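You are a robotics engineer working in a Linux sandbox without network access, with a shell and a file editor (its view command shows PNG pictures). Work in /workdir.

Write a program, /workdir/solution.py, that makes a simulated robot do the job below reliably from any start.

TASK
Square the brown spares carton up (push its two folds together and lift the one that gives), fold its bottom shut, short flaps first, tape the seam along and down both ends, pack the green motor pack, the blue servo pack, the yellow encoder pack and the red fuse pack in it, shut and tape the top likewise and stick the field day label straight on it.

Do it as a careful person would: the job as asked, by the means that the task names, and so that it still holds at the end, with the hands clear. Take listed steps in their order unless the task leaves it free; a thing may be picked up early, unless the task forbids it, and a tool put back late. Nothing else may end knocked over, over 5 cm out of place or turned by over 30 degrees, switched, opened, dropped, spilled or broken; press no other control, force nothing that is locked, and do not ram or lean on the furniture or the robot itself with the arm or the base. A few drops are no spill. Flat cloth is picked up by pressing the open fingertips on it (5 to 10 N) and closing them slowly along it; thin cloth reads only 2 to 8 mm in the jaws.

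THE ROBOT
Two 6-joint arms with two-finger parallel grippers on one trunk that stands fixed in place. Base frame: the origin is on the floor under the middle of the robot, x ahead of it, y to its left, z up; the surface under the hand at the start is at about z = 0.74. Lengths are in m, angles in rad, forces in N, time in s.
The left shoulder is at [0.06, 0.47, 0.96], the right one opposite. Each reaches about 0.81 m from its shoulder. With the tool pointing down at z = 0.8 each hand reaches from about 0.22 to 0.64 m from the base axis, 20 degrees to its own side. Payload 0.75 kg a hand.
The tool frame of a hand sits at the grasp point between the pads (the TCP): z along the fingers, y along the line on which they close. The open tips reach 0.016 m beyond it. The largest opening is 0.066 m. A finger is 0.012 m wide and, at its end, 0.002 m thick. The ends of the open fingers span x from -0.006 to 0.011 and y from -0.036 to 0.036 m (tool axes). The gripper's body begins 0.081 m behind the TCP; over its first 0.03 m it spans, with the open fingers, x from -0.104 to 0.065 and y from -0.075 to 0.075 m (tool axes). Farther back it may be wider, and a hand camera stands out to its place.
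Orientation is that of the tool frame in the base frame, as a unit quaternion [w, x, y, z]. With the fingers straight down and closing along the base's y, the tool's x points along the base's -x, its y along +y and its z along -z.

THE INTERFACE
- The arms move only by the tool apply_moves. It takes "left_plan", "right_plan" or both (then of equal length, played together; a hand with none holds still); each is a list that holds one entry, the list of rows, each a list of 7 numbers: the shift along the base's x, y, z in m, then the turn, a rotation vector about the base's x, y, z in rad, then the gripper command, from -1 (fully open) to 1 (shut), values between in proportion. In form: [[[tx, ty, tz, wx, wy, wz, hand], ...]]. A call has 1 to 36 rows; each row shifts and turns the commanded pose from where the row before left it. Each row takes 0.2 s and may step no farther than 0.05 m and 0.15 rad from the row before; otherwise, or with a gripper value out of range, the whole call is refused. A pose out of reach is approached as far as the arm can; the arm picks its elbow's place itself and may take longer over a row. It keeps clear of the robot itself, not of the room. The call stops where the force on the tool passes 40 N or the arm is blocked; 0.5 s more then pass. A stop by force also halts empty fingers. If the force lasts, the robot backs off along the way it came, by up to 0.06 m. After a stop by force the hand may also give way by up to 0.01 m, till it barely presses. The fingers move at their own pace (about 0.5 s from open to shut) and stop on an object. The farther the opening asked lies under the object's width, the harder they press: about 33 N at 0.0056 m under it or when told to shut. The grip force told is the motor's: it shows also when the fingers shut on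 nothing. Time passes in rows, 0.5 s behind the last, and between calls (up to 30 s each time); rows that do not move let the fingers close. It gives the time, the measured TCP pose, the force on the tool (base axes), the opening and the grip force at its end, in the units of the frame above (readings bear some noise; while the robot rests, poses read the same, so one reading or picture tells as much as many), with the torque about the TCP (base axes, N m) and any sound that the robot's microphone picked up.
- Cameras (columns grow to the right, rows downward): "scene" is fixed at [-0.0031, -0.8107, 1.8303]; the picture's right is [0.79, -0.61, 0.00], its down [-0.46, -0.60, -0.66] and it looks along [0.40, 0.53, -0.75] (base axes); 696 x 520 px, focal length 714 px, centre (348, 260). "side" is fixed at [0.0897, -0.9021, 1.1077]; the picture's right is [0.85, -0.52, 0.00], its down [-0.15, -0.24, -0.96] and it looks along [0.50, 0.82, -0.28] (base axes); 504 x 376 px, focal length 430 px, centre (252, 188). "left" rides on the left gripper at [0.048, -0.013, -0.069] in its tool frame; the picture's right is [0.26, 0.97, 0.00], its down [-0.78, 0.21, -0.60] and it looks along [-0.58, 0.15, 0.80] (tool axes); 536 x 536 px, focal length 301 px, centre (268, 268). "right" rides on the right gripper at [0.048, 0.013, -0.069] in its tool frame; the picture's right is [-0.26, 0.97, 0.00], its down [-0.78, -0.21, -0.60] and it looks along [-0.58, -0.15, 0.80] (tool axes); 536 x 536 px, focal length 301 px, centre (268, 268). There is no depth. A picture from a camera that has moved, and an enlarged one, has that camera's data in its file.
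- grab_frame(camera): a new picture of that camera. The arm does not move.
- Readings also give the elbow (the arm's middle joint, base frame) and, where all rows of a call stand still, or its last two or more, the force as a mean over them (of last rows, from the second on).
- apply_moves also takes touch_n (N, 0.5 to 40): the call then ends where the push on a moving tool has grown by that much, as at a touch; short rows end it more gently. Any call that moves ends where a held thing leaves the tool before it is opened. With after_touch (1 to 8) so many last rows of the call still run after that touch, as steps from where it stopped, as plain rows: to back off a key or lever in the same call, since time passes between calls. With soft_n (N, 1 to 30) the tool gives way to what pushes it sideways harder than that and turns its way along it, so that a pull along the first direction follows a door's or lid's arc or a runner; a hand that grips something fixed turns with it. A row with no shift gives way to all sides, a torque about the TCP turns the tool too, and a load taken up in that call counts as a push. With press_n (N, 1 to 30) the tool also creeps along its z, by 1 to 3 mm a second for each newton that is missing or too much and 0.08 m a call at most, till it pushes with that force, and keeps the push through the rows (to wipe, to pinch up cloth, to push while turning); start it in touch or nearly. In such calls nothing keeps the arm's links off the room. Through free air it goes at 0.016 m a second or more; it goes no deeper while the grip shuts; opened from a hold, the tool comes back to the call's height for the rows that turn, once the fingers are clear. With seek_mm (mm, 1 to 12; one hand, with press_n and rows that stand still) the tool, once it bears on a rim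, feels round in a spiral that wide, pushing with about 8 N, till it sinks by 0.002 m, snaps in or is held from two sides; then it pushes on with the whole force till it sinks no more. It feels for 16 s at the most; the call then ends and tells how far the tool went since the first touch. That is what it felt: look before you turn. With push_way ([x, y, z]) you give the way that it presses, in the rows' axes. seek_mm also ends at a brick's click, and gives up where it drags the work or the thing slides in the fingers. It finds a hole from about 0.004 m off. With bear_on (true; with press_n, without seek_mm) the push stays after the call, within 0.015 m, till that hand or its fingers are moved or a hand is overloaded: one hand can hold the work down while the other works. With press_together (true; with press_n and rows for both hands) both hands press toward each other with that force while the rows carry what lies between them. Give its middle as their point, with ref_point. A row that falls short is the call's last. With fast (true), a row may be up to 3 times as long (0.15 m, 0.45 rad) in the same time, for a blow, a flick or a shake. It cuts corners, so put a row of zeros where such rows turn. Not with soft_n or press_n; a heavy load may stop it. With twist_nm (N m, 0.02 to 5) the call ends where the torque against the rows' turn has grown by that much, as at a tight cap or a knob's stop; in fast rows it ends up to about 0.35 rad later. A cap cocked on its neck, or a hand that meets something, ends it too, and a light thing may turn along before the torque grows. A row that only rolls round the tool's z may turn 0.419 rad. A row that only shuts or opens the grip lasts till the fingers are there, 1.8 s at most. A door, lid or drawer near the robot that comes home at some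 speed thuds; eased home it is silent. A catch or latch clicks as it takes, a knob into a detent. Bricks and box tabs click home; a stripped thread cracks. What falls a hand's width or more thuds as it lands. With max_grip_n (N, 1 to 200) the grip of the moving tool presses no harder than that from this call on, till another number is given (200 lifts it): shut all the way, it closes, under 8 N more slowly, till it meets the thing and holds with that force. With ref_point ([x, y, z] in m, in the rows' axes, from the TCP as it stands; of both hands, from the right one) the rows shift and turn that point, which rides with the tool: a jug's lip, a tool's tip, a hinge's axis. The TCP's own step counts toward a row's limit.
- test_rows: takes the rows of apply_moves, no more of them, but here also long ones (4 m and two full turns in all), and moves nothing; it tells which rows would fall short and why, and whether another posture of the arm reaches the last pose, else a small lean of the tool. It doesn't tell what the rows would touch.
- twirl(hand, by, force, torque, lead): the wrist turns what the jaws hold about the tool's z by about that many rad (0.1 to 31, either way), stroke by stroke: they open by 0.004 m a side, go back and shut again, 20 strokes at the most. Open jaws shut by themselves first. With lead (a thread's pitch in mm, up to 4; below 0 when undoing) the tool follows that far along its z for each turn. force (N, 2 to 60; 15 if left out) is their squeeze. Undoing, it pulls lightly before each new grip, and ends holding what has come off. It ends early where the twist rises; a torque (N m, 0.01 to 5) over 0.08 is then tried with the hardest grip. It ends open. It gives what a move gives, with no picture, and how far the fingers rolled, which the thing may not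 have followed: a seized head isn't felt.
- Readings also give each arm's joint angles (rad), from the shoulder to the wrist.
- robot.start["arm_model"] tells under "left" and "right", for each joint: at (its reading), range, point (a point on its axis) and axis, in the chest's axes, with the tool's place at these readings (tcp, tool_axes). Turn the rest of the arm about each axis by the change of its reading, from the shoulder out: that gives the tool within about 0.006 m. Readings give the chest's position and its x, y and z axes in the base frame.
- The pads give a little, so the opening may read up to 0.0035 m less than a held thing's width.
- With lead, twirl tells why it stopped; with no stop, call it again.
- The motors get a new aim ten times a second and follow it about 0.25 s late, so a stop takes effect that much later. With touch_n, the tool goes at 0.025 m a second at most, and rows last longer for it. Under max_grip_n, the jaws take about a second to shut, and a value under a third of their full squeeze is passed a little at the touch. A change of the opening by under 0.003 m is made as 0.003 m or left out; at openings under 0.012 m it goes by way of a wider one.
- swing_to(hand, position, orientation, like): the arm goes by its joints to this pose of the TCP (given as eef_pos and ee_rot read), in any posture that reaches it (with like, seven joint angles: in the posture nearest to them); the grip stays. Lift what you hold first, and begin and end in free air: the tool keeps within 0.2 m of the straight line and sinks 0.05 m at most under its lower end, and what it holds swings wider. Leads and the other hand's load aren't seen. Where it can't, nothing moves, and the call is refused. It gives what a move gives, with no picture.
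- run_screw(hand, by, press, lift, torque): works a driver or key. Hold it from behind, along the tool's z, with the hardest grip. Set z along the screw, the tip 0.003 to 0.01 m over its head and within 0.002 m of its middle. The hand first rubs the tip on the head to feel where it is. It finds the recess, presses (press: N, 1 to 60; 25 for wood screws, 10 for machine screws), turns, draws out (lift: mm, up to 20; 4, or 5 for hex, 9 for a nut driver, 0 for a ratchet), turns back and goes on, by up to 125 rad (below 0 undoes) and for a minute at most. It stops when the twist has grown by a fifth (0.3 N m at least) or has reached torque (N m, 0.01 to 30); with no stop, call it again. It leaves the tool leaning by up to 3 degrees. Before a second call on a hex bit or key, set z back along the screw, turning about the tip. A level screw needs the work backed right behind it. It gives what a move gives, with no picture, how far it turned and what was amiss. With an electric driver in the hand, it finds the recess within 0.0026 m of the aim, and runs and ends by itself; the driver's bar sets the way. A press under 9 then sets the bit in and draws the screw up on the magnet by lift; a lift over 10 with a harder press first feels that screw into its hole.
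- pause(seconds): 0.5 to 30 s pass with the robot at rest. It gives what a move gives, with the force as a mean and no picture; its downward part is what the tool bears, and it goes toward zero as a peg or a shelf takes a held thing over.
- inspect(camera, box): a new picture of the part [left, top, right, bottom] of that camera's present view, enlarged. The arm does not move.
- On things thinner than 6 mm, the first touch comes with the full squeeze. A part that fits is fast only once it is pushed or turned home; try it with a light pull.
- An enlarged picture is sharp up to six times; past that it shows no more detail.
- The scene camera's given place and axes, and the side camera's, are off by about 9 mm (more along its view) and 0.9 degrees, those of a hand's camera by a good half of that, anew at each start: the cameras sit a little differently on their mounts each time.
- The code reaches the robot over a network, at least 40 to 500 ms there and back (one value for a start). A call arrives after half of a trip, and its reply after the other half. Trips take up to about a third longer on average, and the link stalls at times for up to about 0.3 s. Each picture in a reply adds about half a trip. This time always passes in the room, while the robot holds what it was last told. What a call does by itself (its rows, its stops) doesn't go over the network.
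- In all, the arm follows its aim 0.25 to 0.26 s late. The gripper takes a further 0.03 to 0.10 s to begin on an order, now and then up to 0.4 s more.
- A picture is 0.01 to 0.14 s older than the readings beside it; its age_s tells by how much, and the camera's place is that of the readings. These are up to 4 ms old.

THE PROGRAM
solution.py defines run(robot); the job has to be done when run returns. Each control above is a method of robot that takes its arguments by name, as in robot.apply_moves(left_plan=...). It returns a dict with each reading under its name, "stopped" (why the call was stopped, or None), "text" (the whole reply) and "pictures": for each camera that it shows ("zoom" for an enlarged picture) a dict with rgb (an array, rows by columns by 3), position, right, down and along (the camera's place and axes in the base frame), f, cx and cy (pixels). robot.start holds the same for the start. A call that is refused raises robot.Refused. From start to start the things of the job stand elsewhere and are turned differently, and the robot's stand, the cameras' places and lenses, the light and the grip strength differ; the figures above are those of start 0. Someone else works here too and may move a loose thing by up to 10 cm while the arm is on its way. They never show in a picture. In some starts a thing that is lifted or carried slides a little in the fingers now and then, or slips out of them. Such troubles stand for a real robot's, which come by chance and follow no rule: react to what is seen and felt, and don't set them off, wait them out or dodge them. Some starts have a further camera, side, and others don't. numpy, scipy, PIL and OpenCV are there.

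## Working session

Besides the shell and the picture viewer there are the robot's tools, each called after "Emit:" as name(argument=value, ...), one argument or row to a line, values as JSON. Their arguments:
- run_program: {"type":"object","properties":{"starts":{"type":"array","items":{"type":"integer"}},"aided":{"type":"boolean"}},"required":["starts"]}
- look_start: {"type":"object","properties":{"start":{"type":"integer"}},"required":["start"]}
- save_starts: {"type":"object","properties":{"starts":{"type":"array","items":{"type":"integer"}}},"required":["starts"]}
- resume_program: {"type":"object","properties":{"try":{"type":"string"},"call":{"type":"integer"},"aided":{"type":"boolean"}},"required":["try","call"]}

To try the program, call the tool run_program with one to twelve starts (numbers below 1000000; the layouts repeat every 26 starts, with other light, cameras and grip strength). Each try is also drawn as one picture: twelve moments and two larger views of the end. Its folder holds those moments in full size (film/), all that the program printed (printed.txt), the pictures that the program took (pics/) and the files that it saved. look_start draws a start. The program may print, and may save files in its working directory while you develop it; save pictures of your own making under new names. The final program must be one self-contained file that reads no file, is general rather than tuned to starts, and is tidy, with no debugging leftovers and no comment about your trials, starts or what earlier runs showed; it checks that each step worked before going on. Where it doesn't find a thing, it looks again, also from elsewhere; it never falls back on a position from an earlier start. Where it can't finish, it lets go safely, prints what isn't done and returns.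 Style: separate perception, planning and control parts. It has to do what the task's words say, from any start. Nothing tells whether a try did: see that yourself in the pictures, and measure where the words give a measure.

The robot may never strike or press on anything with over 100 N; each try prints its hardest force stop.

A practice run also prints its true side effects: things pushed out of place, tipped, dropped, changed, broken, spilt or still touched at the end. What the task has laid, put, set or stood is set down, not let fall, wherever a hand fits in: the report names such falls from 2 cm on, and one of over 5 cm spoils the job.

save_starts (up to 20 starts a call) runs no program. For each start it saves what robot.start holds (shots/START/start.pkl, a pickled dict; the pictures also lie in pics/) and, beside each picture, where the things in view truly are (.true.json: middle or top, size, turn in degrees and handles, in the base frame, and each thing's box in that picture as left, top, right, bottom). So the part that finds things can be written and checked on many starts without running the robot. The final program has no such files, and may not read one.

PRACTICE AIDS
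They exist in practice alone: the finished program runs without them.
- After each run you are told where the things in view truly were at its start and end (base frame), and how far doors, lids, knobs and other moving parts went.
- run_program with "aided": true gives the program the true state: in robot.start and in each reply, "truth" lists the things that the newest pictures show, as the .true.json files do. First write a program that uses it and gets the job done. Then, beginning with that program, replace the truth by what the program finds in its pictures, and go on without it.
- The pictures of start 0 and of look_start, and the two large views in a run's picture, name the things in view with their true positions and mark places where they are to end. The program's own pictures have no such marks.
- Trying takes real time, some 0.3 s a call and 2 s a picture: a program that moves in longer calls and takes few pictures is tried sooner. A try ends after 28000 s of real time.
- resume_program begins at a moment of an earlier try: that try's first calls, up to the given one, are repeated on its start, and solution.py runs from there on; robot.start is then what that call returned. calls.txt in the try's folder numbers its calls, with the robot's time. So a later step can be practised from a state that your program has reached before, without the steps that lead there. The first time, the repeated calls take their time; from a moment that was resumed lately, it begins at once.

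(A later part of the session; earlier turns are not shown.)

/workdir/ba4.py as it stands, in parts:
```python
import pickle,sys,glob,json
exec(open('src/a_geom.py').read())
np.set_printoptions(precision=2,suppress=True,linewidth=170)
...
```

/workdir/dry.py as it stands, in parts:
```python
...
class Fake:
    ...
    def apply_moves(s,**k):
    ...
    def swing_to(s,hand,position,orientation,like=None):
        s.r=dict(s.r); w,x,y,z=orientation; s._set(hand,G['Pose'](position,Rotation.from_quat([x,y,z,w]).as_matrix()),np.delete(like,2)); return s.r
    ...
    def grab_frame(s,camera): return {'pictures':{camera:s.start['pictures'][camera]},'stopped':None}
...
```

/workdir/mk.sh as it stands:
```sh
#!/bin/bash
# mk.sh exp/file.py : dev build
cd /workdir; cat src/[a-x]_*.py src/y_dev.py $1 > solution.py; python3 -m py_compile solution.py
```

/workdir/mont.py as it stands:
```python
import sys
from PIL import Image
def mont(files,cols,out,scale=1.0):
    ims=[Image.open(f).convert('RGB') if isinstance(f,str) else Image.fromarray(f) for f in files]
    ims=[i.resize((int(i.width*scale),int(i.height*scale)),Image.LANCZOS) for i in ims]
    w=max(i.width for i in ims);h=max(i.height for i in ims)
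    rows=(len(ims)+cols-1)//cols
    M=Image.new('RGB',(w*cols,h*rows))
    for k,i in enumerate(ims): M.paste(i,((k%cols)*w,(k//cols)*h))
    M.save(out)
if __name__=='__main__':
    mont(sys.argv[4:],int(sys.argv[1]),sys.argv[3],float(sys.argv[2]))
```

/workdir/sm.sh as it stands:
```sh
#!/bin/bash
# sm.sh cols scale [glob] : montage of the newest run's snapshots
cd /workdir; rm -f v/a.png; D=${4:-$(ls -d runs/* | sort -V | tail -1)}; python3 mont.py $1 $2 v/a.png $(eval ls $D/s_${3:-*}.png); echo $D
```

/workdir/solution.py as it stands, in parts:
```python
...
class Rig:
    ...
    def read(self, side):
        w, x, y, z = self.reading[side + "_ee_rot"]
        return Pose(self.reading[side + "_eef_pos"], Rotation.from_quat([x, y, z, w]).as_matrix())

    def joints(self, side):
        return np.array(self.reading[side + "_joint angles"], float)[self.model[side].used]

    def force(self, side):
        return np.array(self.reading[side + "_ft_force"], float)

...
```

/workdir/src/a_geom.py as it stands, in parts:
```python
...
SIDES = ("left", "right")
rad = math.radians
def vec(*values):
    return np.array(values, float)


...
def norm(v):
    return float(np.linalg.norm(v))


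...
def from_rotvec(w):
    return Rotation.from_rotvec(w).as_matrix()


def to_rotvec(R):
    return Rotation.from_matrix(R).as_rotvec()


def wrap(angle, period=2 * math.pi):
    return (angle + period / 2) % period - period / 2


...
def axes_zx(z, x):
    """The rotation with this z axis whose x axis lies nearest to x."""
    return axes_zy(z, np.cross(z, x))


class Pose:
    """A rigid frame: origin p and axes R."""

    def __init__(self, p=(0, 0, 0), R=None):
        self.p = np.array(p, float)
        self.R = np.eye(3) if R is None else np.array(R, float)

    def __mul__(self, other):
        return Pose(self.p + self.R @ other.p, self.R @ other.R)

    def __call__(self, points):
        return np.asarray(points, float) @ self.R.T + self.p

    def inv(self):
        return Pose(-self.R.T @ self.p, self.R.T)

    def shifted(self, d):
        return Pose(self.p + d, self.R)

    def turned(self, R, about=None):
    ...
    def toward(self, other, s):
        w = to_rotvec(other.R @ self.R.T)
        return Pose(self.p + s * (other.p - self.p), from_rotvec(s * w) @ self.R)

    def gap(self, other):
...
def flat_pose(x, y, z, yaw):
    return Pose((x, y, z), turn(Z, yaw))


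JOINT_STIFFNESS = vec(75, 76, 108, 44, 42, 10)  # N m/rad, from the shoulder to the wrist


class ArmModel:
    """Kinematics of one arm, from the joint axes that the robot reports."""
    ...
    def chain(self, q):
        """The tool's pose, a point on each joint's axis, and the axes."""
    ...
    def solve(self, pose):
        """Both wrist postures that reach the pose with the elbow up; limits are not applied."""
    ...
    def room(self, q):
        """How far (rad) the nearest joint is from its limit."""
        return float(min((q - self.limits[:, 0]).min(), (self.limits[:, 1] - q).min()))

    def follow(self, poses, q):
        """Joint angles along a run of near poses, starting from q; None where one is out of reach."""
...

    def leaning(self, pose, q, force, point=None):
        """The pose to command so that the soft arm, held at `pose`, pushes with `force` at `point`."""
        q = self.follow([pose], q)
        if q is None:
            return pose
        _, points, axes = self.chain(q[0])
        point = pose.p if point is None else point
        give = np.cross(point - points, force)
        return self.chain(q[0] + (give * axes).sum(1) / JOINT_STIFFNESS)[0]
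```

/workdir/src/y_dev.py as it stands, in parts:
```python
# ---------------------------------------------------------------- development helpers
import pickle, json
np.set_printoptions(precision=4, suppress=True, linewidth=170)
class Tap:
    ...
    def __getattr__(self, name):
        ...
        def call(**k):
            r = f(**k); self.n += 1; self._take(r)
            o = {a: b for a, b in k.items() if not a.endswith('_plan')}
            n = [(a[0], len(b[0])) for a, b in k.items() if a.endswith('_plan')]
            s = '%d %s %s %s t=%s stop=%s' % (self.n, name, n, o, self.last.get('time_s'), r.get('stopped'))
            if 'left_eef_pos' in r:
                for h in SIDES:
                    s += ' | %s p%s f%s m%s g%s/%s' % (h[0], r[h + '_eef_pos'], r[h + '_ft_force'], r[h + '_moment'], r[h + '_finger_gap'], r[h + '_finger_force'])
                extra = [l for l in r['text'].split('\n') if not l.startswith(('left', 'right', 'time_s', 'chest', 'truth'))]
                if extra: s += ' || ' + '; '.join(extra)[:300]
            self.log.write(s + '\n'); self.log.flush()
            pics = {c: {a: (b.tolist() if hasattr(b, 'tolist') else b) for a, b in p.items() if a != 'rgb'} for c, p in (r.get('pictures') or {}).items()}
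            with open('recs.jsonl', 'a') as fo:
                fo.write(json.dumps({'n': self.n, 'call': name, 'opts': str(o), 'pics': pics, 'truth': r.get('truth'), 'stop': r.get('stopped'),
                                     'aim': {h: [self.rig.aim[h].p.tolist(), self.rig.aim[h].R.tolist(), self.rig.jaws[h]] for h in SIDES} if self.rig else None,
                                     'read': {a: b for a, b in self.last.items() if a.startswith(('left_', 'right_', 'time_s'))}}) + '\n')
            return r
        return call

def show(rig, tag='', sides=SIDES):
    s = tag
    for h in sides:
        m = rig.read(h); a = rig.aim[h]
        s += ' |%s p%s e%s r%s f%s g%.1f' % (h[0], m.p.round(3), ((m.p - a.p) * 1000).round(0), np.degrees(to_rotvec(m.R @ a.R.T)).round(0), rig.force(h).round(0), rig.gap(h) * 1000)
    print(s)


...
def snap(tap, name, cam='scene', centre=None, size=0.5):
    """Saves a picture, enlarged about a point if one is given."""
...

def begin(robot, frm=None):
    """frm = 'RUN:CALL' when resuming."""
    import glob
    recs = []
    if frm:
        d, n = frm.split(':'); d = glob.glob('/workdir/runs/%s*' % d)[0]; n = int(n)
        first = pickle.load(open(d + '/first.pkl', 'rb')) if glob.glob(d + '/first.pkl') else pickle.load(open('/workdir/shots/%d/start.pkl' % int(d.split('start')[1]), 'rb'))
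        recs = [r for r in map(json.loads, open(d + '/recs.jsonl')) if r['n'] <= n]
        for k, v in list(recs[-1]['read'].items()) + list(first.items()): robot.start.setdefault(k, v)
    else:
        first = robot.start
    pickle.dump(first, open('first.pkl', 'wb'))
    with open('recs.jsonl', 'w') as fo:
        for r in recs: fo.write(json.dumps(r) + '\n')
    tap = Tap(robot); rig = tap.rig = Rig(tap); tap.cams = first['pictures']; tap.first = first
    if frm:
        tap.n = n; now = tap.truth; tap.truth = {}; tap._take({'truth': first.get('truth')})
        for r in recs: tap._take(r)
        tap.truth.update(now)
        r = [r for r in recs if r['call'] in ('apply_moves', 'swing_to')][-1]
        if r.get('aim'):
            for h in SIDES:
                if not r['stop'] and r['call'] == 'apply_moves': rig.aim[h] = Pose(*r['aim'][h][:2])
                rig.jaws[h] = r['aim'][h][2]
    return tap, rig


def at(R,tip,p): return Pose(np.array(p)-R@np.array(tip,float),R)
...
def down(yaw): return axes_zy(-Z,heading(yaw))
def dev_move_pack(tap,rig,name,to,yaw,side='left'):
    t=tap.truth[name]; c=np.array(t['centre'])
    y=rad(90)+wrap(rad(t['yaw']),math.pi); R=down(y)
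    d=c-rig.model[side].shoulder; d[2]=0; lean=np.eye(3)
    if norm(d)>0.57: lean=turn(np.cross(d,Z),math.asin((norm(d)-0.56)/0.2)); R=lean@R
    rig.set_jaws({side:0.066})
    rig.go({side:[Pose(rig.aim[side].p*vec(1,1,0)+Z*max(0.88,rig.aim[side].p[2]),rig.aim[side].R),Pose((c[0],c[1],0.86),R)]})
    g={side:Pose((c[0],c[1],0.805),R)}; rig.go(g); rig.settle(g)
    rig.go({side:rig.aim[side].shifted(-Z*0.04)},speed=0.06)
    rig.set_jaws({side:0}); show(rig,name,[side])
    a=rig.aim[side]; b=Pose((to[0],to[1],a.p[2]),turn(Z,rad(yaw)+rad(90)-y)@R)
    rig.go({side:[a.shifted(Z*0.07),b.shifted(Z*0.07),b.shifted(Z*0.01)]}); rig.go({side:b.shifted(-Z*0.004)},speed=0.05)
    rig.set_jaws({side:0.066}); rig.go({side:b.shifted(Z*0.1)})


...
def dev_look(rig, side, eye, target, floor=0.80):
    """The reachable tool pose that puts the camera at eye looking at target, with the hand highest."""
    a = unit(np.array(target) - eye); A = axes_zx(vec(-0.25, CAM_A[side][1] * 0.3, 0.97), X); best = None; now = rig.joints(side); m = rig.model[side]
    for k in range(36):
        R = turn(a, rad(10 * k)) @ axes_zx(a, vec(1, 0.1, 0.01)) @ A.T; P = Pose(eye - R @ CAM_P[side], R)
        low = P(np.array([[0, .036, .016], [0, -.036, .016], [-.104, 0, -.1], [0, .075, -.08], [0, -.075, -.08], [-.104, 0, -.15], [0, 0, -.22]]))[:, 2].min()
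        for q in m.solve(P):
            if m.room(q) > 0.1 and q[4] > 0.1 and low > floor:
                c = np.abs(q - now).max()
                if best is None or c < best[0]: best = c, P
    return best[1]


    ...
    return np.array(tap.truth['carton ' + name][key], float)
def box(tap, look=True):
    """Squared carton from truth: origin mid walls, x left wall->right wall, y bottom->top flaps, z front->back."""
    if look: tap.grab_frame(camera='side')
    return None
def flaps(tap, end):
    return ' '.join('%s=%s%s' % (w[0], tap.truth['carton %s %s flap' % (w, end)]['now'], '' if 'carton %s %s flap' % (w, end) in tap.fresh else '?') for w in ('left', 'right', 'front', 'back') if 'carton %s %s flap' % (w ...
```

```bash
cd /workdir; cp -r src src_old; mkdir -p cal; cp /tmp/cal_25.pkl cal/25.pkl; cp /tmp/cal_4.pkl cal/4.pkl
python3 - <<'E'
s=open('src/a_geom.py').read()
i=s.index('class Pose:'); j=s.index('    def __mul__')
s=s[:i]+'''class Pose:
    """A rigid frame: origin p and axes R. As a goal for a hand it may carry a force and a moment to exert."""

    def __init__(self, p=(0, 0, 0), R=None, load=None):
        self.p = np.array(p, float)
        self.R = np.eye(3) if R is None else np.array(R, float)
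        self.load = np.zeros(6) if load is None else load

'''+s[j:]
s=s.replace('''        return Pose(self.p + d, self.R)
''','''        return Pose(self.p + d, self.R, self.load)

    def pushing(self, force, point=None):
        arm = np.zeros(3) if point is None else point - self.p
        return Pose(self.p, self.R, self.load + np.r_[force, np.cross(arm, force)])

    def slack(self):
        return Pose(self.p, self.R)
''')
s=s.replace('''        return Pose(self.p + s * (other.p - self.p), from_rotvec(s * w) @ self.R)
''','''        return Pose(self.p + s * (other.p - self.p), from_rotvec(s * w) @ self.R,
                    self.load + s * (other.load - self.load))
''')
s=s.replace('''JOINT_STIFFNESS = vec(75, 76, 108, 44, 42, 10)  # N m/rad, from the shoulder to the wrist
''','''# How the soft joints behave, from the shoulder to the wrist.
JOINT_STIFFNESS = vec(75, 190, 150, 44, 42, 10)  # N m/rad
JOINT_FRICTION = vec(2.5, 11, 8, 3.5, 4, 4) / 1000  # rad that a moving joint trails by
JOINT_SAG = vec(0, 2.7, 2.7, 10, 6, 2) / 1000  # rad for each N m of the arm's own weight
''')
i=s.index('    def leaning(')
s=s[:i]+'''    def give(self, q, load):
        """How far beyond q the joints have to aim to bear the arm's weight and exert the load."""
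        tool, points, axes = self.chain(q)
        weight = np.zeros(6)
        for mass, centre, n in ((0.8, points[1:3].mean(0), 2), (0.75, points[[2, 4]].mean(0), 3),
                                (0.75, points[4] + 0.09 * tool.R[:, 2], 6)):
            weight[:n] += (np.cross(centre - points[:n], -9.81 * mass * Z) * axes[:n]).sum(1)
        torque = ((np.cross(tool.p - points, load[:3]) + load[3:]) * axes).sum(1)
        return torque / JOINT_STIFFNESS - JOINT_SAG * weight
'''
open('src/a_geom.py','w').write(s)
E
cat > src/c_rig.py <<'E'


# ======================================================================
# Control: moving the arms
# ======================================================================

MAX_GAP = 0.066
ROW_TIME = 0.2


class Trouble(Exception):
    """A step could not be done or did not pass its check."""


class Arm:
    """One arm: turns true tool poses into commands that make up for its offsets, sag and friction."""

    def __init__(self, side, start):
        self.side = side
        self.model = ArmModel(start["arm_model"][side], np.array(start["chest position"], float))
        self.offsets = np.zeros(6)  # true joint angles less the readings
        self.jaws = -1.0
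        self.update(start)
        self.hold()

    def update(self, reply):
        w, x, y, z = reply[self.side + "_ee_rot"]
        self.reported = Pose(reply[self.side + "_eef_pos"], Rotation.from_quat([x, y, z, w]).as_matrix())
        self.read = np.array(reply[self.side + "_joint angles"], float)[self.model.used]
        self.force = np.array(reply[self.side + "_ft_force"], float)
        self.gap = float(reply[self.side + "_finger_gap"])

    @property
    def q(self):
        return self.read + self.offsets

    @property
    def pose(self):
        return self.model.chain(self.q)[0]

    def hold(self):
        """Take over the robot's own state after a stop: it aims at where it stands."""
        self.aim, self.sent, self.wanted = self.pose, self.reported, self.read
        self.lead, self.trim = np.zeros(6), np.zeros(6)

    def track(self, poses):
        track = self.model.follow(poses, self.q)
        if track is None or min(self.model.room(q - self.offsets) for q in track) < 0.01:
            raise Trouble("a move of the %s arm is out of reach" % self.side)
        return track

    def row(self, pose, q):
        wanted = q - self.offsets + self.model.give(q, pose.load) + self.trim
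        self.lead = np.clip(self.lead + 10 * (wanted - self.wanted), -JOINT_FRICTION, JOINT_FRICTION)
        command = self.model.chain(wanted + self.lead)[0]
        step = np.r_[command.p - self.sent.p, to_rotvec(command.R @ self.sent.R.T)]
        step[:3] *= min(1.0, 0.0495 / max(norm(step[:3]), 1e-9))
        step[3:] *= min(1.0, 0.149 / max(norm(step[3:]), 1e-9))
        self.sent = Pose(self.sent.p + step[:3], from_rotvec(step[3:]) @ self.sent.R)
        self.aim, self.wanted = pose, wanted
        return [float(v) for v in step] + [self.jaws]

    def posture(self, pose):
        """The joint angles for a pose that are nearest the present ones and clear of the limits."""
        options = [q for q in self.model.solve(pose) if self.model.room(q - self.offsets) > 0.03]
        if not options:
            raise Trouble("a pose of the %s arm is out of reach" % self.side)
        return min(options, key=lambda q: np.abs(q - self.q).max() + 3 * (q[4] < 0))


class Rig:
    """Both arms. Goals are true tool poses, given as {side: pose or list of poses}."""

    def __init__(self, robot):
        self.robot = robot
        self.arms = {s: Arm(s, robot.start) for s in SIDES}

    def __getitem__(self, side):
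        return self.arms[side]

    def note(self, reply):
        for arm in self.arms.values():
            arm.update(reply)
        return reply

    def take_over(self, side):
        """Tell the arm a whole pose once, so that its aim is known from here on."""
        arm = self[side]
        pose = arm.model.chain(arm.read)[0]
        x, y, z, w = Rotation.from_matrix(pose.R).as_quat()
        like = np.zeros(7)
        like[arm.model.used] = arm.read
        self.note(self.robot.swing_to(hand=side, position=pose.p.tolist(), orientation=[w, x, y, z],
                                      like=like.tolist()))
        arm.hold()
        arm.sent = pose

    def play(self, paths, **options):
        """Send each hand's poses, one a row. Returns why the robot stopped, or None."""
        tracks = {s: list(zip(poses, self[s].track(poses))) for s, poses in paths.items()}
        for first in range(0, max(len(t) for t in tracks.values()), 36):
            plans = {s + "_plan": [[self[s].row(*step) for step in t[first:first + 36]]] for s, t in tracks.items()}
            reply = self.note(self.robot.apply_moves(**plans, **options))
            if reply["stopped"]:
                for side in tracks:
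                    self[side].hold()
                return reply["stopped"]
        return None

    def go(self, paths, speed=0.15, spin=0.6, jaws=None, **options):
        """Move through waypoints along straight lines; the hands reach their n-th waypoints together."""
        for side, gap in (jaws or {}).items():
            self[side].jaws = float(np.clip(1 - 2 * gap / MAX_GAP, -1, 1))
        paths = {s: [self[s].aim] + (p if isinstance(p, list) else [p]) for s, p in paths.items()}
        legs = max(len(p) for p in paths.values()) - 1
        paths = {s: p + [p[-1]] * (legs + 1 - len(p)) for s, p in paths.items()}
        steps = {s: [] for s in paths}
        for i in range(legs):
            seconds = 0.0
            for s, p in paths.items():
                distance, angle = p[i].gap(p[i + 1])
                seconds = max(seconds, distance / speed, angle / spin, norm(p[i + 1].load - p[i].load) / 20)
                if distance > 0.05:
                    self[s].trim = np.zeros(6)
            rows = max(1, math.ceil(seconds / ROW_TIME - 1e-6))
            for s, p in paths.items():
                steps[s] += [p[i].toward(p[i + 1], k / rows) for k in range(1, rows + 1)]
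        return self.play(steps, **options)

    def set_jaws(self, gaps, **options):
        return self.go({s: self[s].aim for s in gaps}, jaws=gaps, **options)

    def settle(self, sides, tolerance=0.0015, tries=2):
        """In free air, bring the hands onto their aims by making up for what the joints still miss."""
        for _ in range(tries):
            late = [self[s] for s in sides if self[s].pose.gap(self[s].aim)[0] > tolerance]
            for arm in late:
                arm.trim = arm.trim + np.clip(arm.track([arm.aim])[0] - arm.q, -0.03, 0.03)
            if late:
                self.play({arm.side: [arm.aim] for arm in late})

    def swing(self, goals, speed=0.2, spin=0.6):
        """Go to the poses along straight lines in joint space."""
        ends = {s: (self[s].track([self[s].aim])[0], self[s].posture(g)) for s, g in goals.items()}
        rows = 1
        for s, (a, b) in ends.items():
            self[s].trim = np.zeros(6)
            probe = [self[s].model.chain(a + (b - a) * k / 12)[0] for k in range(13)]
            for u, v in zip(probe, probe[1:]):
                distance, angle = u.gap(v)
                rows = max(rows, math.ceil(12 * max(distance / speed, angle / spin) / ROW_TIME))
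        return self.play({s: [self[s].model.chain(a + (b - a) * k / rows)[0] for k in range(1, rows)] + [goals[s]]
                          for s, (a, b) in ends.items()})

    def pause(self, seconds):
        self.note(self.robot.pause(seconds=seconds))
E
python3 - <<'E'
s=open('/workdir/src/y_dev.py').read()
s=s.replace("""'aim': {h: [self.rig.aim[h].p.tolist(), self.rig.aim[h].R.tolist(), self.rig.jaws[h]] for h in SIDES} if self.rig else None,""",
"""'arm': {h: dict(aim=[a.aim.p.tolist(), a.aim.R.tolist(), a.aim.load.tolist()], sent=[a.sent.p.tolist(), a.sent.R.tolist()], jaws=a.jaws, **{k: getattr(a, k).tolist() for k in ('wanted', 'lead', 'trim', 'offsets')}) for h, a in self.rig.arms.items()} if self.rig else None,""")
s=s.replace("""        m = rig.read(h); a = rig.aim[h]
""","""        m = rig[h].pose; a = rig[h].aim
""").replace("rig.force(h).round(0), rig.gap(h) * 1000","rig[h].force.round(0), rig[h].gap * 1000")
i=s.index("        if r.get('aim'):"); j=s.index("    return tap, rig")
s=s[:i]+"""        for h in SIDES:
            a = rig[h]
            if 'arm' in r:
                o = r['arm'][h]; a.jaws = o['jaws']; a.offsets = np.array(o['offsets']); a.sent = Pose(*o['sent']); a.aim = Pose(o['aim'][0], o['aim'][1], np.array(o['aim'][2]))
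                for k in ('wanted', 'lead', 'trim'): setattr(a, k, np.array(o[k]))
                if r['stop'] and h[0] in r.get('who', 'lr'): a.hold()
            else: a.jaws = r['aim'][h][2]
    tap.st = int((d if frm else os.getcwd()).split('start')[-1].split('_')[0]) if 'start' in (d if frm else os.getcwd()) else 25
    if (not frm or 'arm' not in r) and usecal:
        x = pickle.load(open('/workdir/cal/%d.pkl' % tap.st, 'rb'))['x']
        for h, k in (('left', 0), ('right', 12)): rig[h].offsets = x[k:k + 6].copy(); rig.take_over(h)
"""+s[j:]
s=s.replace("def begin(robot, frm=None):","def begin(robot, frm=None, usecal=True):").replace("import pickle, json","import pickle, json, os")
s=s.replace("'n': self.n, 'call': name,","'n': self.n, 'who': ''.join(a for a, b in n), 'call': name,")
i=s.index("def dev_move_pack"); j=s.index("CAM_P =")
s=s[:i]+s[j:]
s=s.replace("now = rig.joints(side); m = rig.model[side]","now = rig[side].q; m = rig[side].model")
i=s.index("def box(tap"); j=s.index("def flaps")
s=s[:i]+'''def box(tap):
    """Standing carton from truth: origin on the table under its middle, x across (away from robot), y along (to the left)."""
    T = tap.truth['carton inside']; return flat_pose(T['top'][0], T['top'][1], 0.74, wrap(rad(T['yaw'] + 90), math.pi))
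'''+s[j:]
open('/workdir/src/y_dev.py','w').write(s)
E
cat > exp/e16.py <<'E'
def run(robot):
    tap,rig=begin(robot,'027:111'); tip=vec(0.0025,0,0.016)
    B=box(tap); ex,ey=B.R[:,0],B.R[:,1]; sg={'left':1,'right':-1}; H=0.173
    def st(tag):
        tap.grab_frame(camera='scene'); show(rig,tag); print('   ',flaps(tap,'bottom'),tap.truth['carton inside']['top'],tap.truth['carton inside']['yaw'],tap.truth['carton left wall']['now'],tap.n)
    def short(s,th,r=0.055,dz=0):
        t=rad(th); k=sg[s]; tilt=rad(50-15*min(1,max(0,th)/120))
        R=axes_zx(-k*ey*math.sin(tilt)-Z*math.cos(tilt),-k*ey*-1*math.cos(tilt)*1-Z*math.sin(tilt))
        return at(R,tip,B((0,k*(0.112-r*math.sin(t)+0.006*math.cos(t)),H+r*math.cos(t)+0.004*math.sin(t)+dz)))
    print([rig[s].q for s in SIDES]); show(rig)
    rig.set_jaws({s:0.03 for s in SIDES})
    rig.swing({s:short(s,-25,dz=0.05) for s in SIDES}); print([rig[s].q for s in SIDES]); show(rig)
    rig.go({s:short(s,-15) for s in SIDES}); st('at')
    a=-15
    for b in (45,90,125):
        rig.go({s:[short(s,t) for t in np.linspace(a,b,5)[1:]] for s in SIDES},speed=0.05); st(str(b)); a=b
    snap(tap,'short','scene',B((0,0,0.2)),0.6)
    rig.pause(2)
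    rig.go({s:[short(s,100),short(s,70),short(s,70,dz=0.08)] for s in SIDES},speed=0.08); st('free'); rig.pause(3); st('3s')
    snap(tap,'free','scene',B((0,0,0.2)),0.6); snap(tap,'free','side',B((0,0,0.2)),0.6)
E
./mk.sh exp/e16.py; python3 dry.py 027:111 v
```

```text
[array([ 0.5723,  0.5281,  1.6434,  1.9694,  1.0698, -0.5849]), array([-0.1543,  0.3031,  1.977 ,  1.5426,  1.6444, -0.7036])]
 |l p[0.45  0.027 1.022] e[0. 0. 0.] r[0. 0. 0.] f[-0. -0. -4.] g39.9 |r p[ 0.446 -0.329  1.039] e[0. 0. 0.] r[0. 0. 0.] f[-1.  0. -2.] g39.9
[array([ 0.7048,  0.4668,  1.2022,  0.8205,  0.981 , -1.2416]), array([ 0.0437, -0.0074,  1.906 ,  0.9256,  1.2653, -1.8067])]
 |l p[ 0.428 -0.002  1.048] e[ 0. -2. 25.] r[-2. -2. -0.] f[-0. -0. -4.] g30.0 |r p[ 0.414 -0.302  1.036] e[ 2.  1. 13.] r[ 0. -3.  0.] f[-1.  0. -2.] g30.0
at |l p[ 0.427 -0.011  0.984] e[-1. -2.  7.] r[-1. -1.  0.] f[-0. -0. -4.] g30.0 |r p[ 0.413 -0.293  0.978] e[0. 2. 1.] r[ 0. -0. -0.] f[-1.  0. -2.] g30.0
    l=-0.0? r=-0.0? f=0.1? b=0.0? [0.42, -0.152, 0.911] -93.0 91.1 117
45 |l p[ 0.425 -0.068  0.982] e[ 0. -3. 14.] r[-1. -1. -0.] f[-0. -0. -4.] g30.0 |r p[ 0.42  -0.237  0.974] e[4. 2. 6.] r[ 0. -1. -0.] f[-1.  0. -2.] g30.0
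    l=-0.0? r=-0.0? f=0.1? b=0.0? [0.42, -0.152, 0.911] -93.0 91.1 119
90 |l p[ 0.424 -0.09   0.946] e[ 0. -3. 15.] r[-1. -1. -0.] f[-0. -0. -4.] g30.0 |r p[ 0.42  -0.215  0.935] e[3. 2. 4.] r[ 0. -1. -0.] f[-1.  0. -2.] g30.0
    l=-0.0? r=-0.0? f=0.1? b=0.0? [0.42, -0.152, 0.911] -93.0 91.1 121
125 |l p[ 0.427 -0.083  0.923] e[ 3. -2. 24.] r[-2. -1.  0.] f[-0. -0. -4.] g30.0 |r p[ 0.418 -0.223  0.901] e[ 1. -0.  2.] r[ 0. -0. -0.] f[-1.  0. -2.] g30.0
    l=-0.0? r=-0.0? f=0.1? b=0.0? [0.42, -0.152, 0.911] -93.0 91.1 123
free |l p[ 0.425 -0.08   1.044] e[ 1.  1. 14.] r[-1. -1.  0.] f[-0. -0. -4.] g30.0 |r p[ 0.418 -0.223  1.045] e[ 2. -0. 16.] r[ 1. -2. -0.] f[-1.  0. -2.] g30.0
    l=-0.0? r=-0.0? f=0.1? b=0.0? [0.42, -0.152, 0.911] -93.0 91.1 127
3s |l p[ 0.425 -0.08   1.044] e[ 1.  1. 14.] r[-1. -1.  0.] f[-0. -0. -4.] g30.0 |r p[ 0.418 -0.223  1.045] e[ 2. -0. 16.] r[ 1. -2. -0.] f[-1.  0. -2.] g30.0
    l=-0.0? r=-0.0? f=0.1? b=0.0? [0.42, -0.152, 0.911] -93.0 91.1 129
dry ok, t=192
```

Emit:
resume_program(
  try="027_start25",
  call=111,
  aided=true,
)

```text
start 25: the program ran to its end; ended at 202 s after 20 calls; force stops 0; side effects: none; picture: runs/028_start25/film.png
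truly, at the start (base frame, m): green motor pack middle [0.439, 0.077, 0.76], turned -136.0 degrees; brown spares carton inside top [0.475, -0.175, 0.818], turned -90.0 degrees; blue servo pack middle [0.533, 0.196, 0.757], turned -100.0 degrees; yellow encoder pack middle [0.448, 0.231, 0.759], turned -25.0 degrees; red fuse pack middle [0.541, 0.092, 0.752], turned -51.0 degrees; field day label middle [0.625, 0.07, 0.815], turned -90.0 degrees; brown spares carton left bottom flap middle [0.435, -0.14, 0.748], turned to 0.0 degrees (shut 90.0, open 0.0); brown spares carton front bottom flap middle [0.431, -0.175, 0.742], turned to 0.0 degrees (shut 90.0, open 0.0); brown spares carton left wall middle [0.52, -0.14, 0.748], turned to 2.0 degrees (shut 90.0, open 0.0); brown spares carton back bottom flap middle [0.431, -0.325, 0.751], turned to 0.0 degrees (shut 90.0, open 0.0); brown spares carton right bottom flap middle [0.435, -0.36, 0.744], turned to -0.0 degrees (shut 90.0, open 0.0); brown spares carton back wall middle [0.52, -0.325, 0.751], turned to 178.0 degrees (shut 90.0, open 0.0); brown spares carton left top flap middle [0.605, -0.14, 0.748], turned to 0.0 degrees (shut 90.0, open 0.0); brown spares carton front top flap middle [0.609, -0.175, 0.742], turned to 0.0 degrees (shut 90.0, open 0.0); brown spares carton right wall middle [0.52, -0.36, 0.744], turned to 2.0 degrees (shut 90.0, open 0.0)
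truly, at the end (base frame, m): brown spares carton middle [0.34, -0.147, 0.866], turned -93.0 degrees; green motor pack middle [0.42, 0.34, 0.76], turned -177.0 degrees; brown spares carton inside top [0.416, -0.152, 0.911], turned -93.0 degrees; blue servo pack middle [0.498, 0.378, 0.774], turned -173.0 degrees; yellow encoder pack middle [0.402, 0.409, 0.759], turned 1.0 degrees; red fuse pack middle [0.516, 0.284, 0.752], turned 6.0 degrees; field day label middle [0.625, 0.07, 0.815], turned -90.0 degrees; brown spares carton left bottom flap middle [0.419, -0.077, 0.931], turned to 62.8 degrees (shut 90.0, open 0.0); brown spares carton right bottom flap middle [0.413, -0.23, 0.925], turned to 72.5 degrees (shut 90.0, open 0.0); brown spares carton back bottom flap middle [0.492, -0.162, 0.955], turned to 1.1 degrees (shut 90.0, open 0.0); brown spares carton front bottom flap middle [0.339, -0.147, 0.955], turned to -1.5 degrees (shut 90.0, open 0.0); brown spares carton left wall middle [0.423, -0.043, 0.866], turned to 87.6 degrees (shut 90.0, open 0.0); brown spares carton right wall middle [0.41, -0.267, 0.866], turned to 87.6 degrees (shut 90.0, open 0.0); brown spares carton back wall middle [0.493, -0.162, 0.866], turned to 92.4 degrees (shut 90.0, open 0.0); brown spares carton left top flap middle [0.423, -0.043, 0.782], turned to -0.0 degrees (shut 90.0, open 0.0); brown spares carton right top flap middle [0.409, -0.267, 0.782], turned to -0.0 degrees (shut 90.0, open 0.0)
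truly, parts that move: brown spares carton left bottom flap turns from 90 (shut) to 0 (open) degrees: 0 at the start, 0 to 113 on the way, 62.8 at the end; brown spares carton front bottom flap turns from 90 (shut) to 0 (open) degrees: 0 at the start, -2.2 to 0.1 on the way, -1.5 at the end; brown spares carton left wall turns from 90 (shut) to 0 (open) degrees: 2 at the start, 2 to 92.1 on the way, 87.6 at the end; brown spares carton back bottom flap turns from 90 (shut) to 0 (open) degrees: 0 at the start, 0 to 1.5 on the way, 1.1 at the end; brown spares carton right bottom flap turns from 90 (shut) to 0 (open) degrees: -0 at the start, -0 to 124.7 on the way, 72.5 at the end; brown spares carton back wall turns from 90 (shut) to 0 (open) degrees: 178 at the start, 87.9 to 178 on the way, 92.4 at the end; brown spares carton left top flap turns from 90 (shut) to 0 (open) degrees: 0 at the start, 0 to 0 on the way, -0 at the end; brown spares carton front top flap turns from 90 (shut) to 0 (open) degrees: 0 at the start, 0 to 0.2 on the way, 0.2 at the end
[array([ 0.5723,  0.5331,  1.6434,  1.9664,  1.0648, -0.5829]), array([-0.1563,  0.3061,  1.977 ,  1.5396,  1.6454, -0.6986])]
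 |l p[0.451 0.027 1.018] e[0. 0. 0.] r[0. 0. 0.] f[1. 0. 2.] g39.9 |r p[ 0.446 -0.329  1.037] e[0. 0. 0.] r[0. 0. 0.] f[ 0. -1.  1.] g39.9
[array([ 0.7013,  0.5011,  1.2074,  0.8174,  0.9898, -1.2359]), array([ 0.0407,  0.0181,  1.912 ,  0.9216,  1.2724, -1.8016])]
 |l p[ 0.43  -0.002  1.025] e[ 2. -1.  2.] r[-0. -0. -0.] f[-0.  0. -2.] g30.0 |r p[ 0.414 -0.303  1.025] e[ 2. -0.  2.] r[-0. -0.  0.] f[ 2.  1. -1.] g30.0
at |l p[ 0.43  -0.009  0.979] e[2. 0. 2.] r[ 0. -0. -0.] f[1. 0. 2.] g30.0 |r p[ 0.411 -0.295  0.977] e[-1. -1. -1.] r[-0. -0.  0.] f[ 0. -1.  2.] g30.0
    l=-0.0 r=-0.0 f=0.1 b=0.0 [0.42, -0.152, 0.911] -93.0 91.1 117
45 |l p[ 0.44  -0.053  0.972] e[15. 12.  4.] r[-0. -0.  1.] f[-4.  9.  0.] g29.8 |r p[ 0.422 -0.247  0.968] e[ 6. -9.  1.] r[-0. -0. -1.] f[-3. -5.  2.] g30.0
    l=28.8 r=34.4 f=0.1 b=0.0 [0.42, -0.152, 0.911] -93.0 90.1 119
90 |l p[ 0.437 -0.08   0.941] e[14.  7. 10.] r[-1. -1.  1.] f[-2.  6.  4.] g29.6 |r p[ 0.422 -0.222  0.935] e[ 6. -5.  4.] r[ 0. -0. -1.] f[-1. -3.  5.] g30.0
    l=79.0 r=87.6 f=0.1 b=0.0 [0.418, -0.152, 0.911] -93.0 90.1 121
125 |l p[ 0.425 -0.084  0.918] e[ 2. -2. 18.] r[-2. -1.  0.] f[ 3. -3.  5.] g30.0 |r p[ 0.416 -0.22   0.903] e[0. 2. 3.] r[ 1.  0. -0.] f[2. 2. 3.] g30.0
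    l=111.8 r=124.0 f=-2.2 b=1.5 [0.416, -0.152, 0.911] -93.0 87.3 123
free |l p[ 0.424 -0.081  1.032] e[-0. -0.  3.] r[-0. -0. -0.] f[-5.  5. -2.] g30.0 |r p[ 0.416 -0.224  1.03 ] e[-0. -1.  1.] r[ 0. -0.  0.] f[-1.  0. -2.] g30.0
    l=62.8 r=72.5 f=-1.5 b=1.1 [0.416, -0.152, 0.911] -93.0 87.6 127
3s |l p[ 0.423 -0.081  1.031] e[-0.  0.  2.] r[-0. -0. -0.] f[-4.  6. -2.] g30.0 |r p[ 0.416 -0.224  1.031] e[-0. -1.  2.] r[ 0. -0.  0.] f[ 0. -0. -1.] g30.0
    l=62.8 r=72.5 f=-1.5 b=1.1 [0.416, -0.152, 0.911] -93.0 87.6 129
```

```bash
cd /workdir; ./sm.sh 3 0.7
```

```text
runs/028_start25
```

View /workdir/v/a.png

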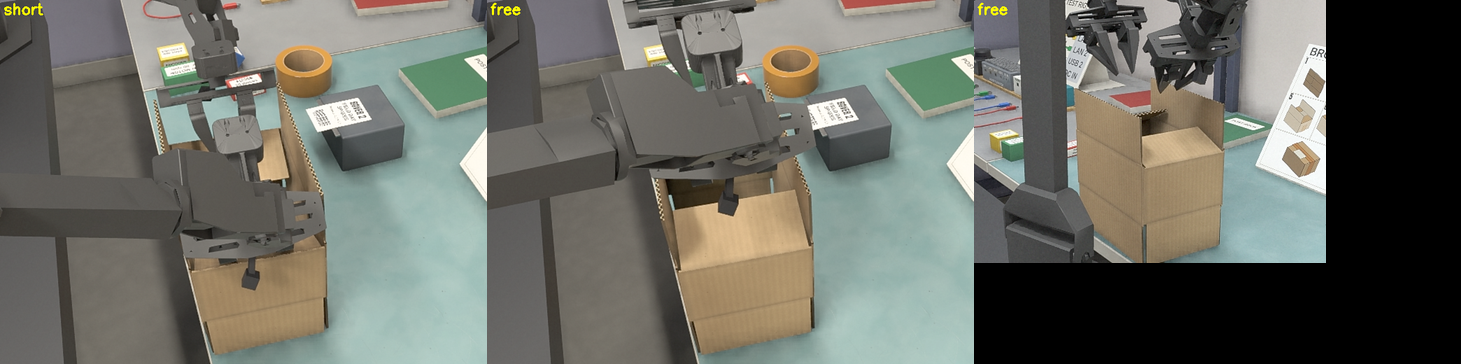

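```bash
cd /workdir; cat > exp/e17.py <<'E'
def run(robot):
    tap,rig=begin(robot,'028:129'); tip=vec(0.0025,0,0.016)
    B=box(tap); ex,ey=B.R[:,0],B.R[:,1]; sg={'left':1,'right':-1}; H=0.177
    def st(tag):
        tap.grab_frame(camera='scene'); show(rig,tag); print('   ',flaps(tap,'bottom'),tap.truth['carton inside']['top'],tap.truth['carton inside']['yaw'],tap.truth['carton left wall']['now'],tap.n)
    def tilted(s,tilt):
        k=sg[s]; return axes_zx(-k*ey*math.sin(tilt)-Z*math.cos(tilt),k*ey*math.cos(tilt)-Z*math.sin(tilt))
    def long(s,th,r=0.058,dz=0,F=0):
        t=rad(th); k=-sg[s]; R=tilted(s,rad(42))
        return at(R,tip,B((k*(0.077-r*math.sin(t)+0.010*math.cos(t)),0,H+r*math.cos(t)+0.006*math.sin(t)+dz))).pushing(F*(-k*ex*math.cos(t)-Z*math.sin(t)))
    rig.set_jaws({s:0.0 for s in SIDES})
    rig.go({s:long(s,-22,dz=0.06) for s in SIDES}); print([rig[s].q for s in SIDES]); show(rig)
    rig.go({s:long(s,-18) for s in SIDES}); st('at'); snap(tap,'at','scene',B((0,0,0.2)),0.6)
    a=-18
    for b in (20,45,70,90):
        rig.go({s:[long(s,t,F=min(7,max(0,t*0.5))) for t in np.linspace(a,b,4)[1:]] for s in SIDES},speed=0.05); st(str(b)); a=b
        if b in (45,90): snap(tap,'long%d'%b,'scene',B((0,0,0.2)),0.6)
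    rig.go({s:long(s,90,F=12) for s in SIDES}); st('press'); rig.pause(2)
    rig.go({'left':[long('left',70),long('left',40),long('left',40,dz=0.04)]},speed=0.08); st('free'); snap(tap,'free','side',B((0,0,0.2)),0.6)
    R=tilted('left',rad(45)); P=lambda x,z: at(R,tip,B((x,0.04,H+z)))
    rig.go({'left':P(-0.018,0.09)},jaws={'left':0.066})
    rig.go({'left':[P(-0.018,0.03),P(0,0.006).pushing(-Z*15)]},speed=0.05); st('hold')
    rig.go({'right':long('right',90,dz=0.05)},speed=0.08); st('alone')
    snap(tap,'hold','scene',B((0,0,0.2)),0.6); snap(tap,'hold','side',B((0,0,0.2)),0.6)
E
./mk.sh exp/e17.py; python3 dry.py 028:129
```

```text
.] g0.0 |r p[ 0.43  -0.167  0.911] e[ -4.  -5. -26.] r[-2.  2.  0.] f[ 0. -0. -1.] g0.0
    l=62.8? r=72.5? f=-1.5? b=1.1? [0.416, -0.152, 0.911] -93.0 87.6 143
press |l p[ 0.39  -0.134  0.887] e[ -8.   8. -49.] r[ 6.  2. -1.] f[-4.  6. -2.] g0.0 |r p[ 0.426 -0.171  0.9  ] e[ -8.  -9. -37.] r[-3.  3.  1.] f[ 0. -0. -1.] g0.0
    l=62.8? r=72.5? f=-1.5? b=1.1? [0.416, -0.152, 0.911] -93.0 87.6 146

Traceback (most recent call last):
  File "/workdir/dry.py", line 48, in <module>
    with contextlib.redirect_stdout(buf if len(sys.argv)<3 else sys.stdout): G['run'](f)
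  File "/workdir/solution.py", line 511, in run
    rig.go({'left':[long('left',70),long('left',40),long('left',40,dz=0.04)]},speed=0.08); st('free'); snap(tap,'free','side',B((0,0,0.2)),0.6)
  File "/workdir/solution.py", line 320, in go
    return self.play(steps, **options)
  File "/workdir/solution.py", line 292, in play
    tracks = {s: list(zip(poses, self[s].track(poses))) for s, poses in paths.items()}
  File "/workdir/solution.py", line 241, in track
    raise Trouble("a move of the %s arm is out of reach" % self.side)
<run_path>.Trouble: a move of the left arm is out of reach
```

```bash
cd /workdir; ls runs/00[3-9]*/s_* runs/01[0-3]*/s_* 2>/dev/null | tr '\n' ' '; python3 - <<'E'
import json,glob
for f in glob.glob('/workdir/shots/25/pics/*.true.json'):
    for t in json.load(open(f))['things']:
        if 'carton' not in t['name'] and 'pack' not in t['name']: print(f[-20:],t)
E
```

```text
runs/006_start25/s_001_side_open.png runs/006_start25/s_002_sc.png runs/006_start25/s_003_front_open.png runs/006_start25/s_004_sc.png runs/006_start25/s_005_front_shut.png runs/006_start25/s_006_sc.png runs/006_start25/s_007_side_shut.png runs/006_start25/s_008_sc.png runs/006_start25/s_009_gun.png runs/006_start25/s_010_gun.png runs/006_start25/s_011_gun.png runs/006_start25/s_012_pre.png runs/006_start25/s_013_down.png runs/006_start25/s_014_down.png runs/006_start25/s_015_down.png runs/007_start25/s_001_down.png runs/007_start25/s_002_push.png runs/007_start25/s_003_th20.png runs/007_start25/s_004_th50.png runs/007_start25/s_005_th90.png runs/007_start25/s_006_th105.png runs/007_start25/s_007_end.png runs/007_start25/s_008_end.png runs/009_start25/s_001_down.png runs/009_start25/s_002_push.png runs/009_start25/s_003_th20.png runs/009_start25/s_004_th50.png runs/009_start25/s_005_th90.png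 runs/009_start25/s_006_th105.png runs/009_start25/s_007_end.png runs/009_start25/s_008_end.png runs/010_start25/s_001_push.png runs/010_start25/s_002_th20.png runs/010_start25/s_003_th50.png runs/011_start25/s_001_z.png runs/011_start25/s_002_push.png runs/011_start25/s_003_lift.png runs/011_start25/s_004_push.png runs/011_start25/s_005_lift.png runs/013_start25/s_001_push.png runs/013_start25/s_002_push.png s/000_side.true.json {'name': 'field day label', 'centre': [0.625, 0.07, 0.815], 'size': [0.062, 0.093, 0.0], 'yaw': -90.0, 'tilt': 0, 'foot_top_z': [0.814, 0.816], 'box': [227, 166, 266, 178]}
/000_scene.true.json {'name': 'field day label', 'centre': [0.625, 0.07, 0.815], 'size': [0.062, 0.093, 0.0], 'yaw': -90.0, 'tilt': 0, 'foot_top_z': [0.814, 0.816], 'box': [315, 179, 370, 208]}
/000_right.true.json {'name': 'field day label', 'centre': [0.625, 0.07, 0.815], 'size': [0.062, 0.093, 0.0], 'yaw': -90.0, 'tilt': 0, 'foot_top_z': [0.814, 0.816]}
s/000_left.true.json {'name': 'field day label', 'centre': [0.625, 0.07, 0.815], 'size': [0.062, 0.093, 0.0], 'yaw': -90.0, 'tilt': 0, 'foot_top_z': [0.814, 0.816]}
```

```bash
cd /workdir; python3 mont.py 3 1.0 v/a.png runs/006_start25/s_009_gun.png runs/006_start25/s_010_gun.png runs/006_start25/s_011_gun.png; ls runs/005_start25/pics runs/004_start0/pics runs/003_start0/pics v| tr '\n' ' '; grep -l -i gun shots/*/pics/*.true.json | wc -l; grep -h -i -o '{[^{}]*gun[^{}]*}' shots/8/pics/*.true.json | head -3
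```

```text
runs/003_start0/pics: 000_left.json 000_left.png 000_right.json 000_right.png 000_scene.json 000_scene.png 000_side.json 000_side.png 001_zoom.json 001_zoom.png 002_zoom.json 002_zoom.png 003_zoom.json 003_zoom.png 004_zoom.json 004_zoom.png 005_zoom.json 005_zoom.png 006_zoom.json 006_zoom.png 007_zoom.json 007_zoom.png 008_zoom.json 008_zoom.png 009_zoom.json 009_zoom.png 010_zoom.json 010_zoom.png  runs/004_start0/pics: 000_left.json 000_left.png 000_right.json 000_right.png 000_scene.json 000_scene.png 000_side.json 000_side.png 002_right.json 002_right.png 004_right.json 004_right.png 009_right.json 009_right.png 011_right.json 011_right.png  runs/005_start25/pics: 000_left.json 000_left.png 000_right.json 000_right.png 000_scene.json 000_scene.png 000_side.json 000_side.png 003_left.json 003_left.png  v: a.png b.png 4
{"name": "red tape gun", "centre": [0.433, -0.629, 0.769], "size": [0.307, 0.125, 0.058], "yaw": 15.0, "tilt": 0, "foot_top_z": [0.74, 0.798], "handles": [[0.347, -0.67, 0.769]]}
{"name": "red tape gun", "centre": [0.433, -0.629, 0.769], "size": [0.307, 0.125, 0.058], "yaw": 15.0, "tilt": 0, "foot_top_z": [0.74, 0.798], "handles": [[0.347, -0.67, 0.769]], "box": [0, 125, 198, 312]}
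{"name": "red tape gun", "centre": [0.433, -0.629, 0.769], "size": [0.307, 0.125, 0.058], "yaw": 15.0, "tilt": 0, "foot_top_z": [0.74, 0.798], "handles": [[0.347, -0.67, 0.769]], "box": [514, 466, 691, 520]}
```

View /workdir/v/a.png

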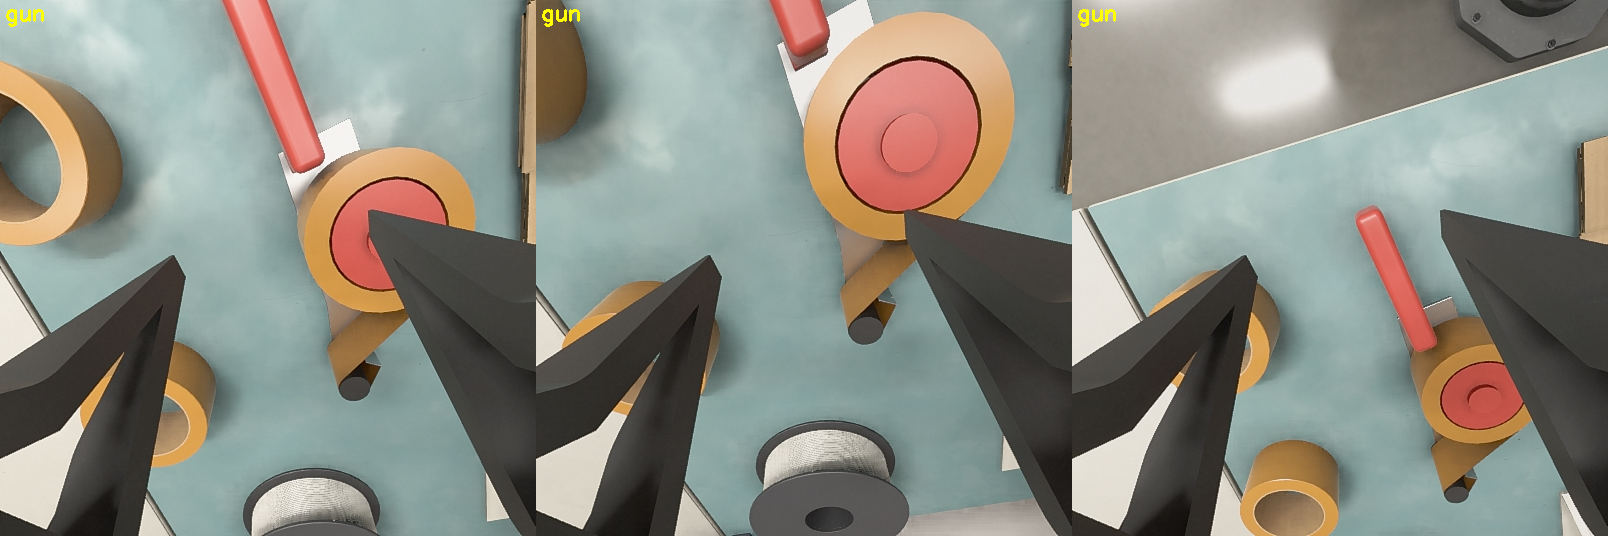

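```bash
cd /workdir; python3 mont.py 4 0.75 v/a.png runs/006_start25/s_00[1-8]*.png
```

```text
(no output)
```

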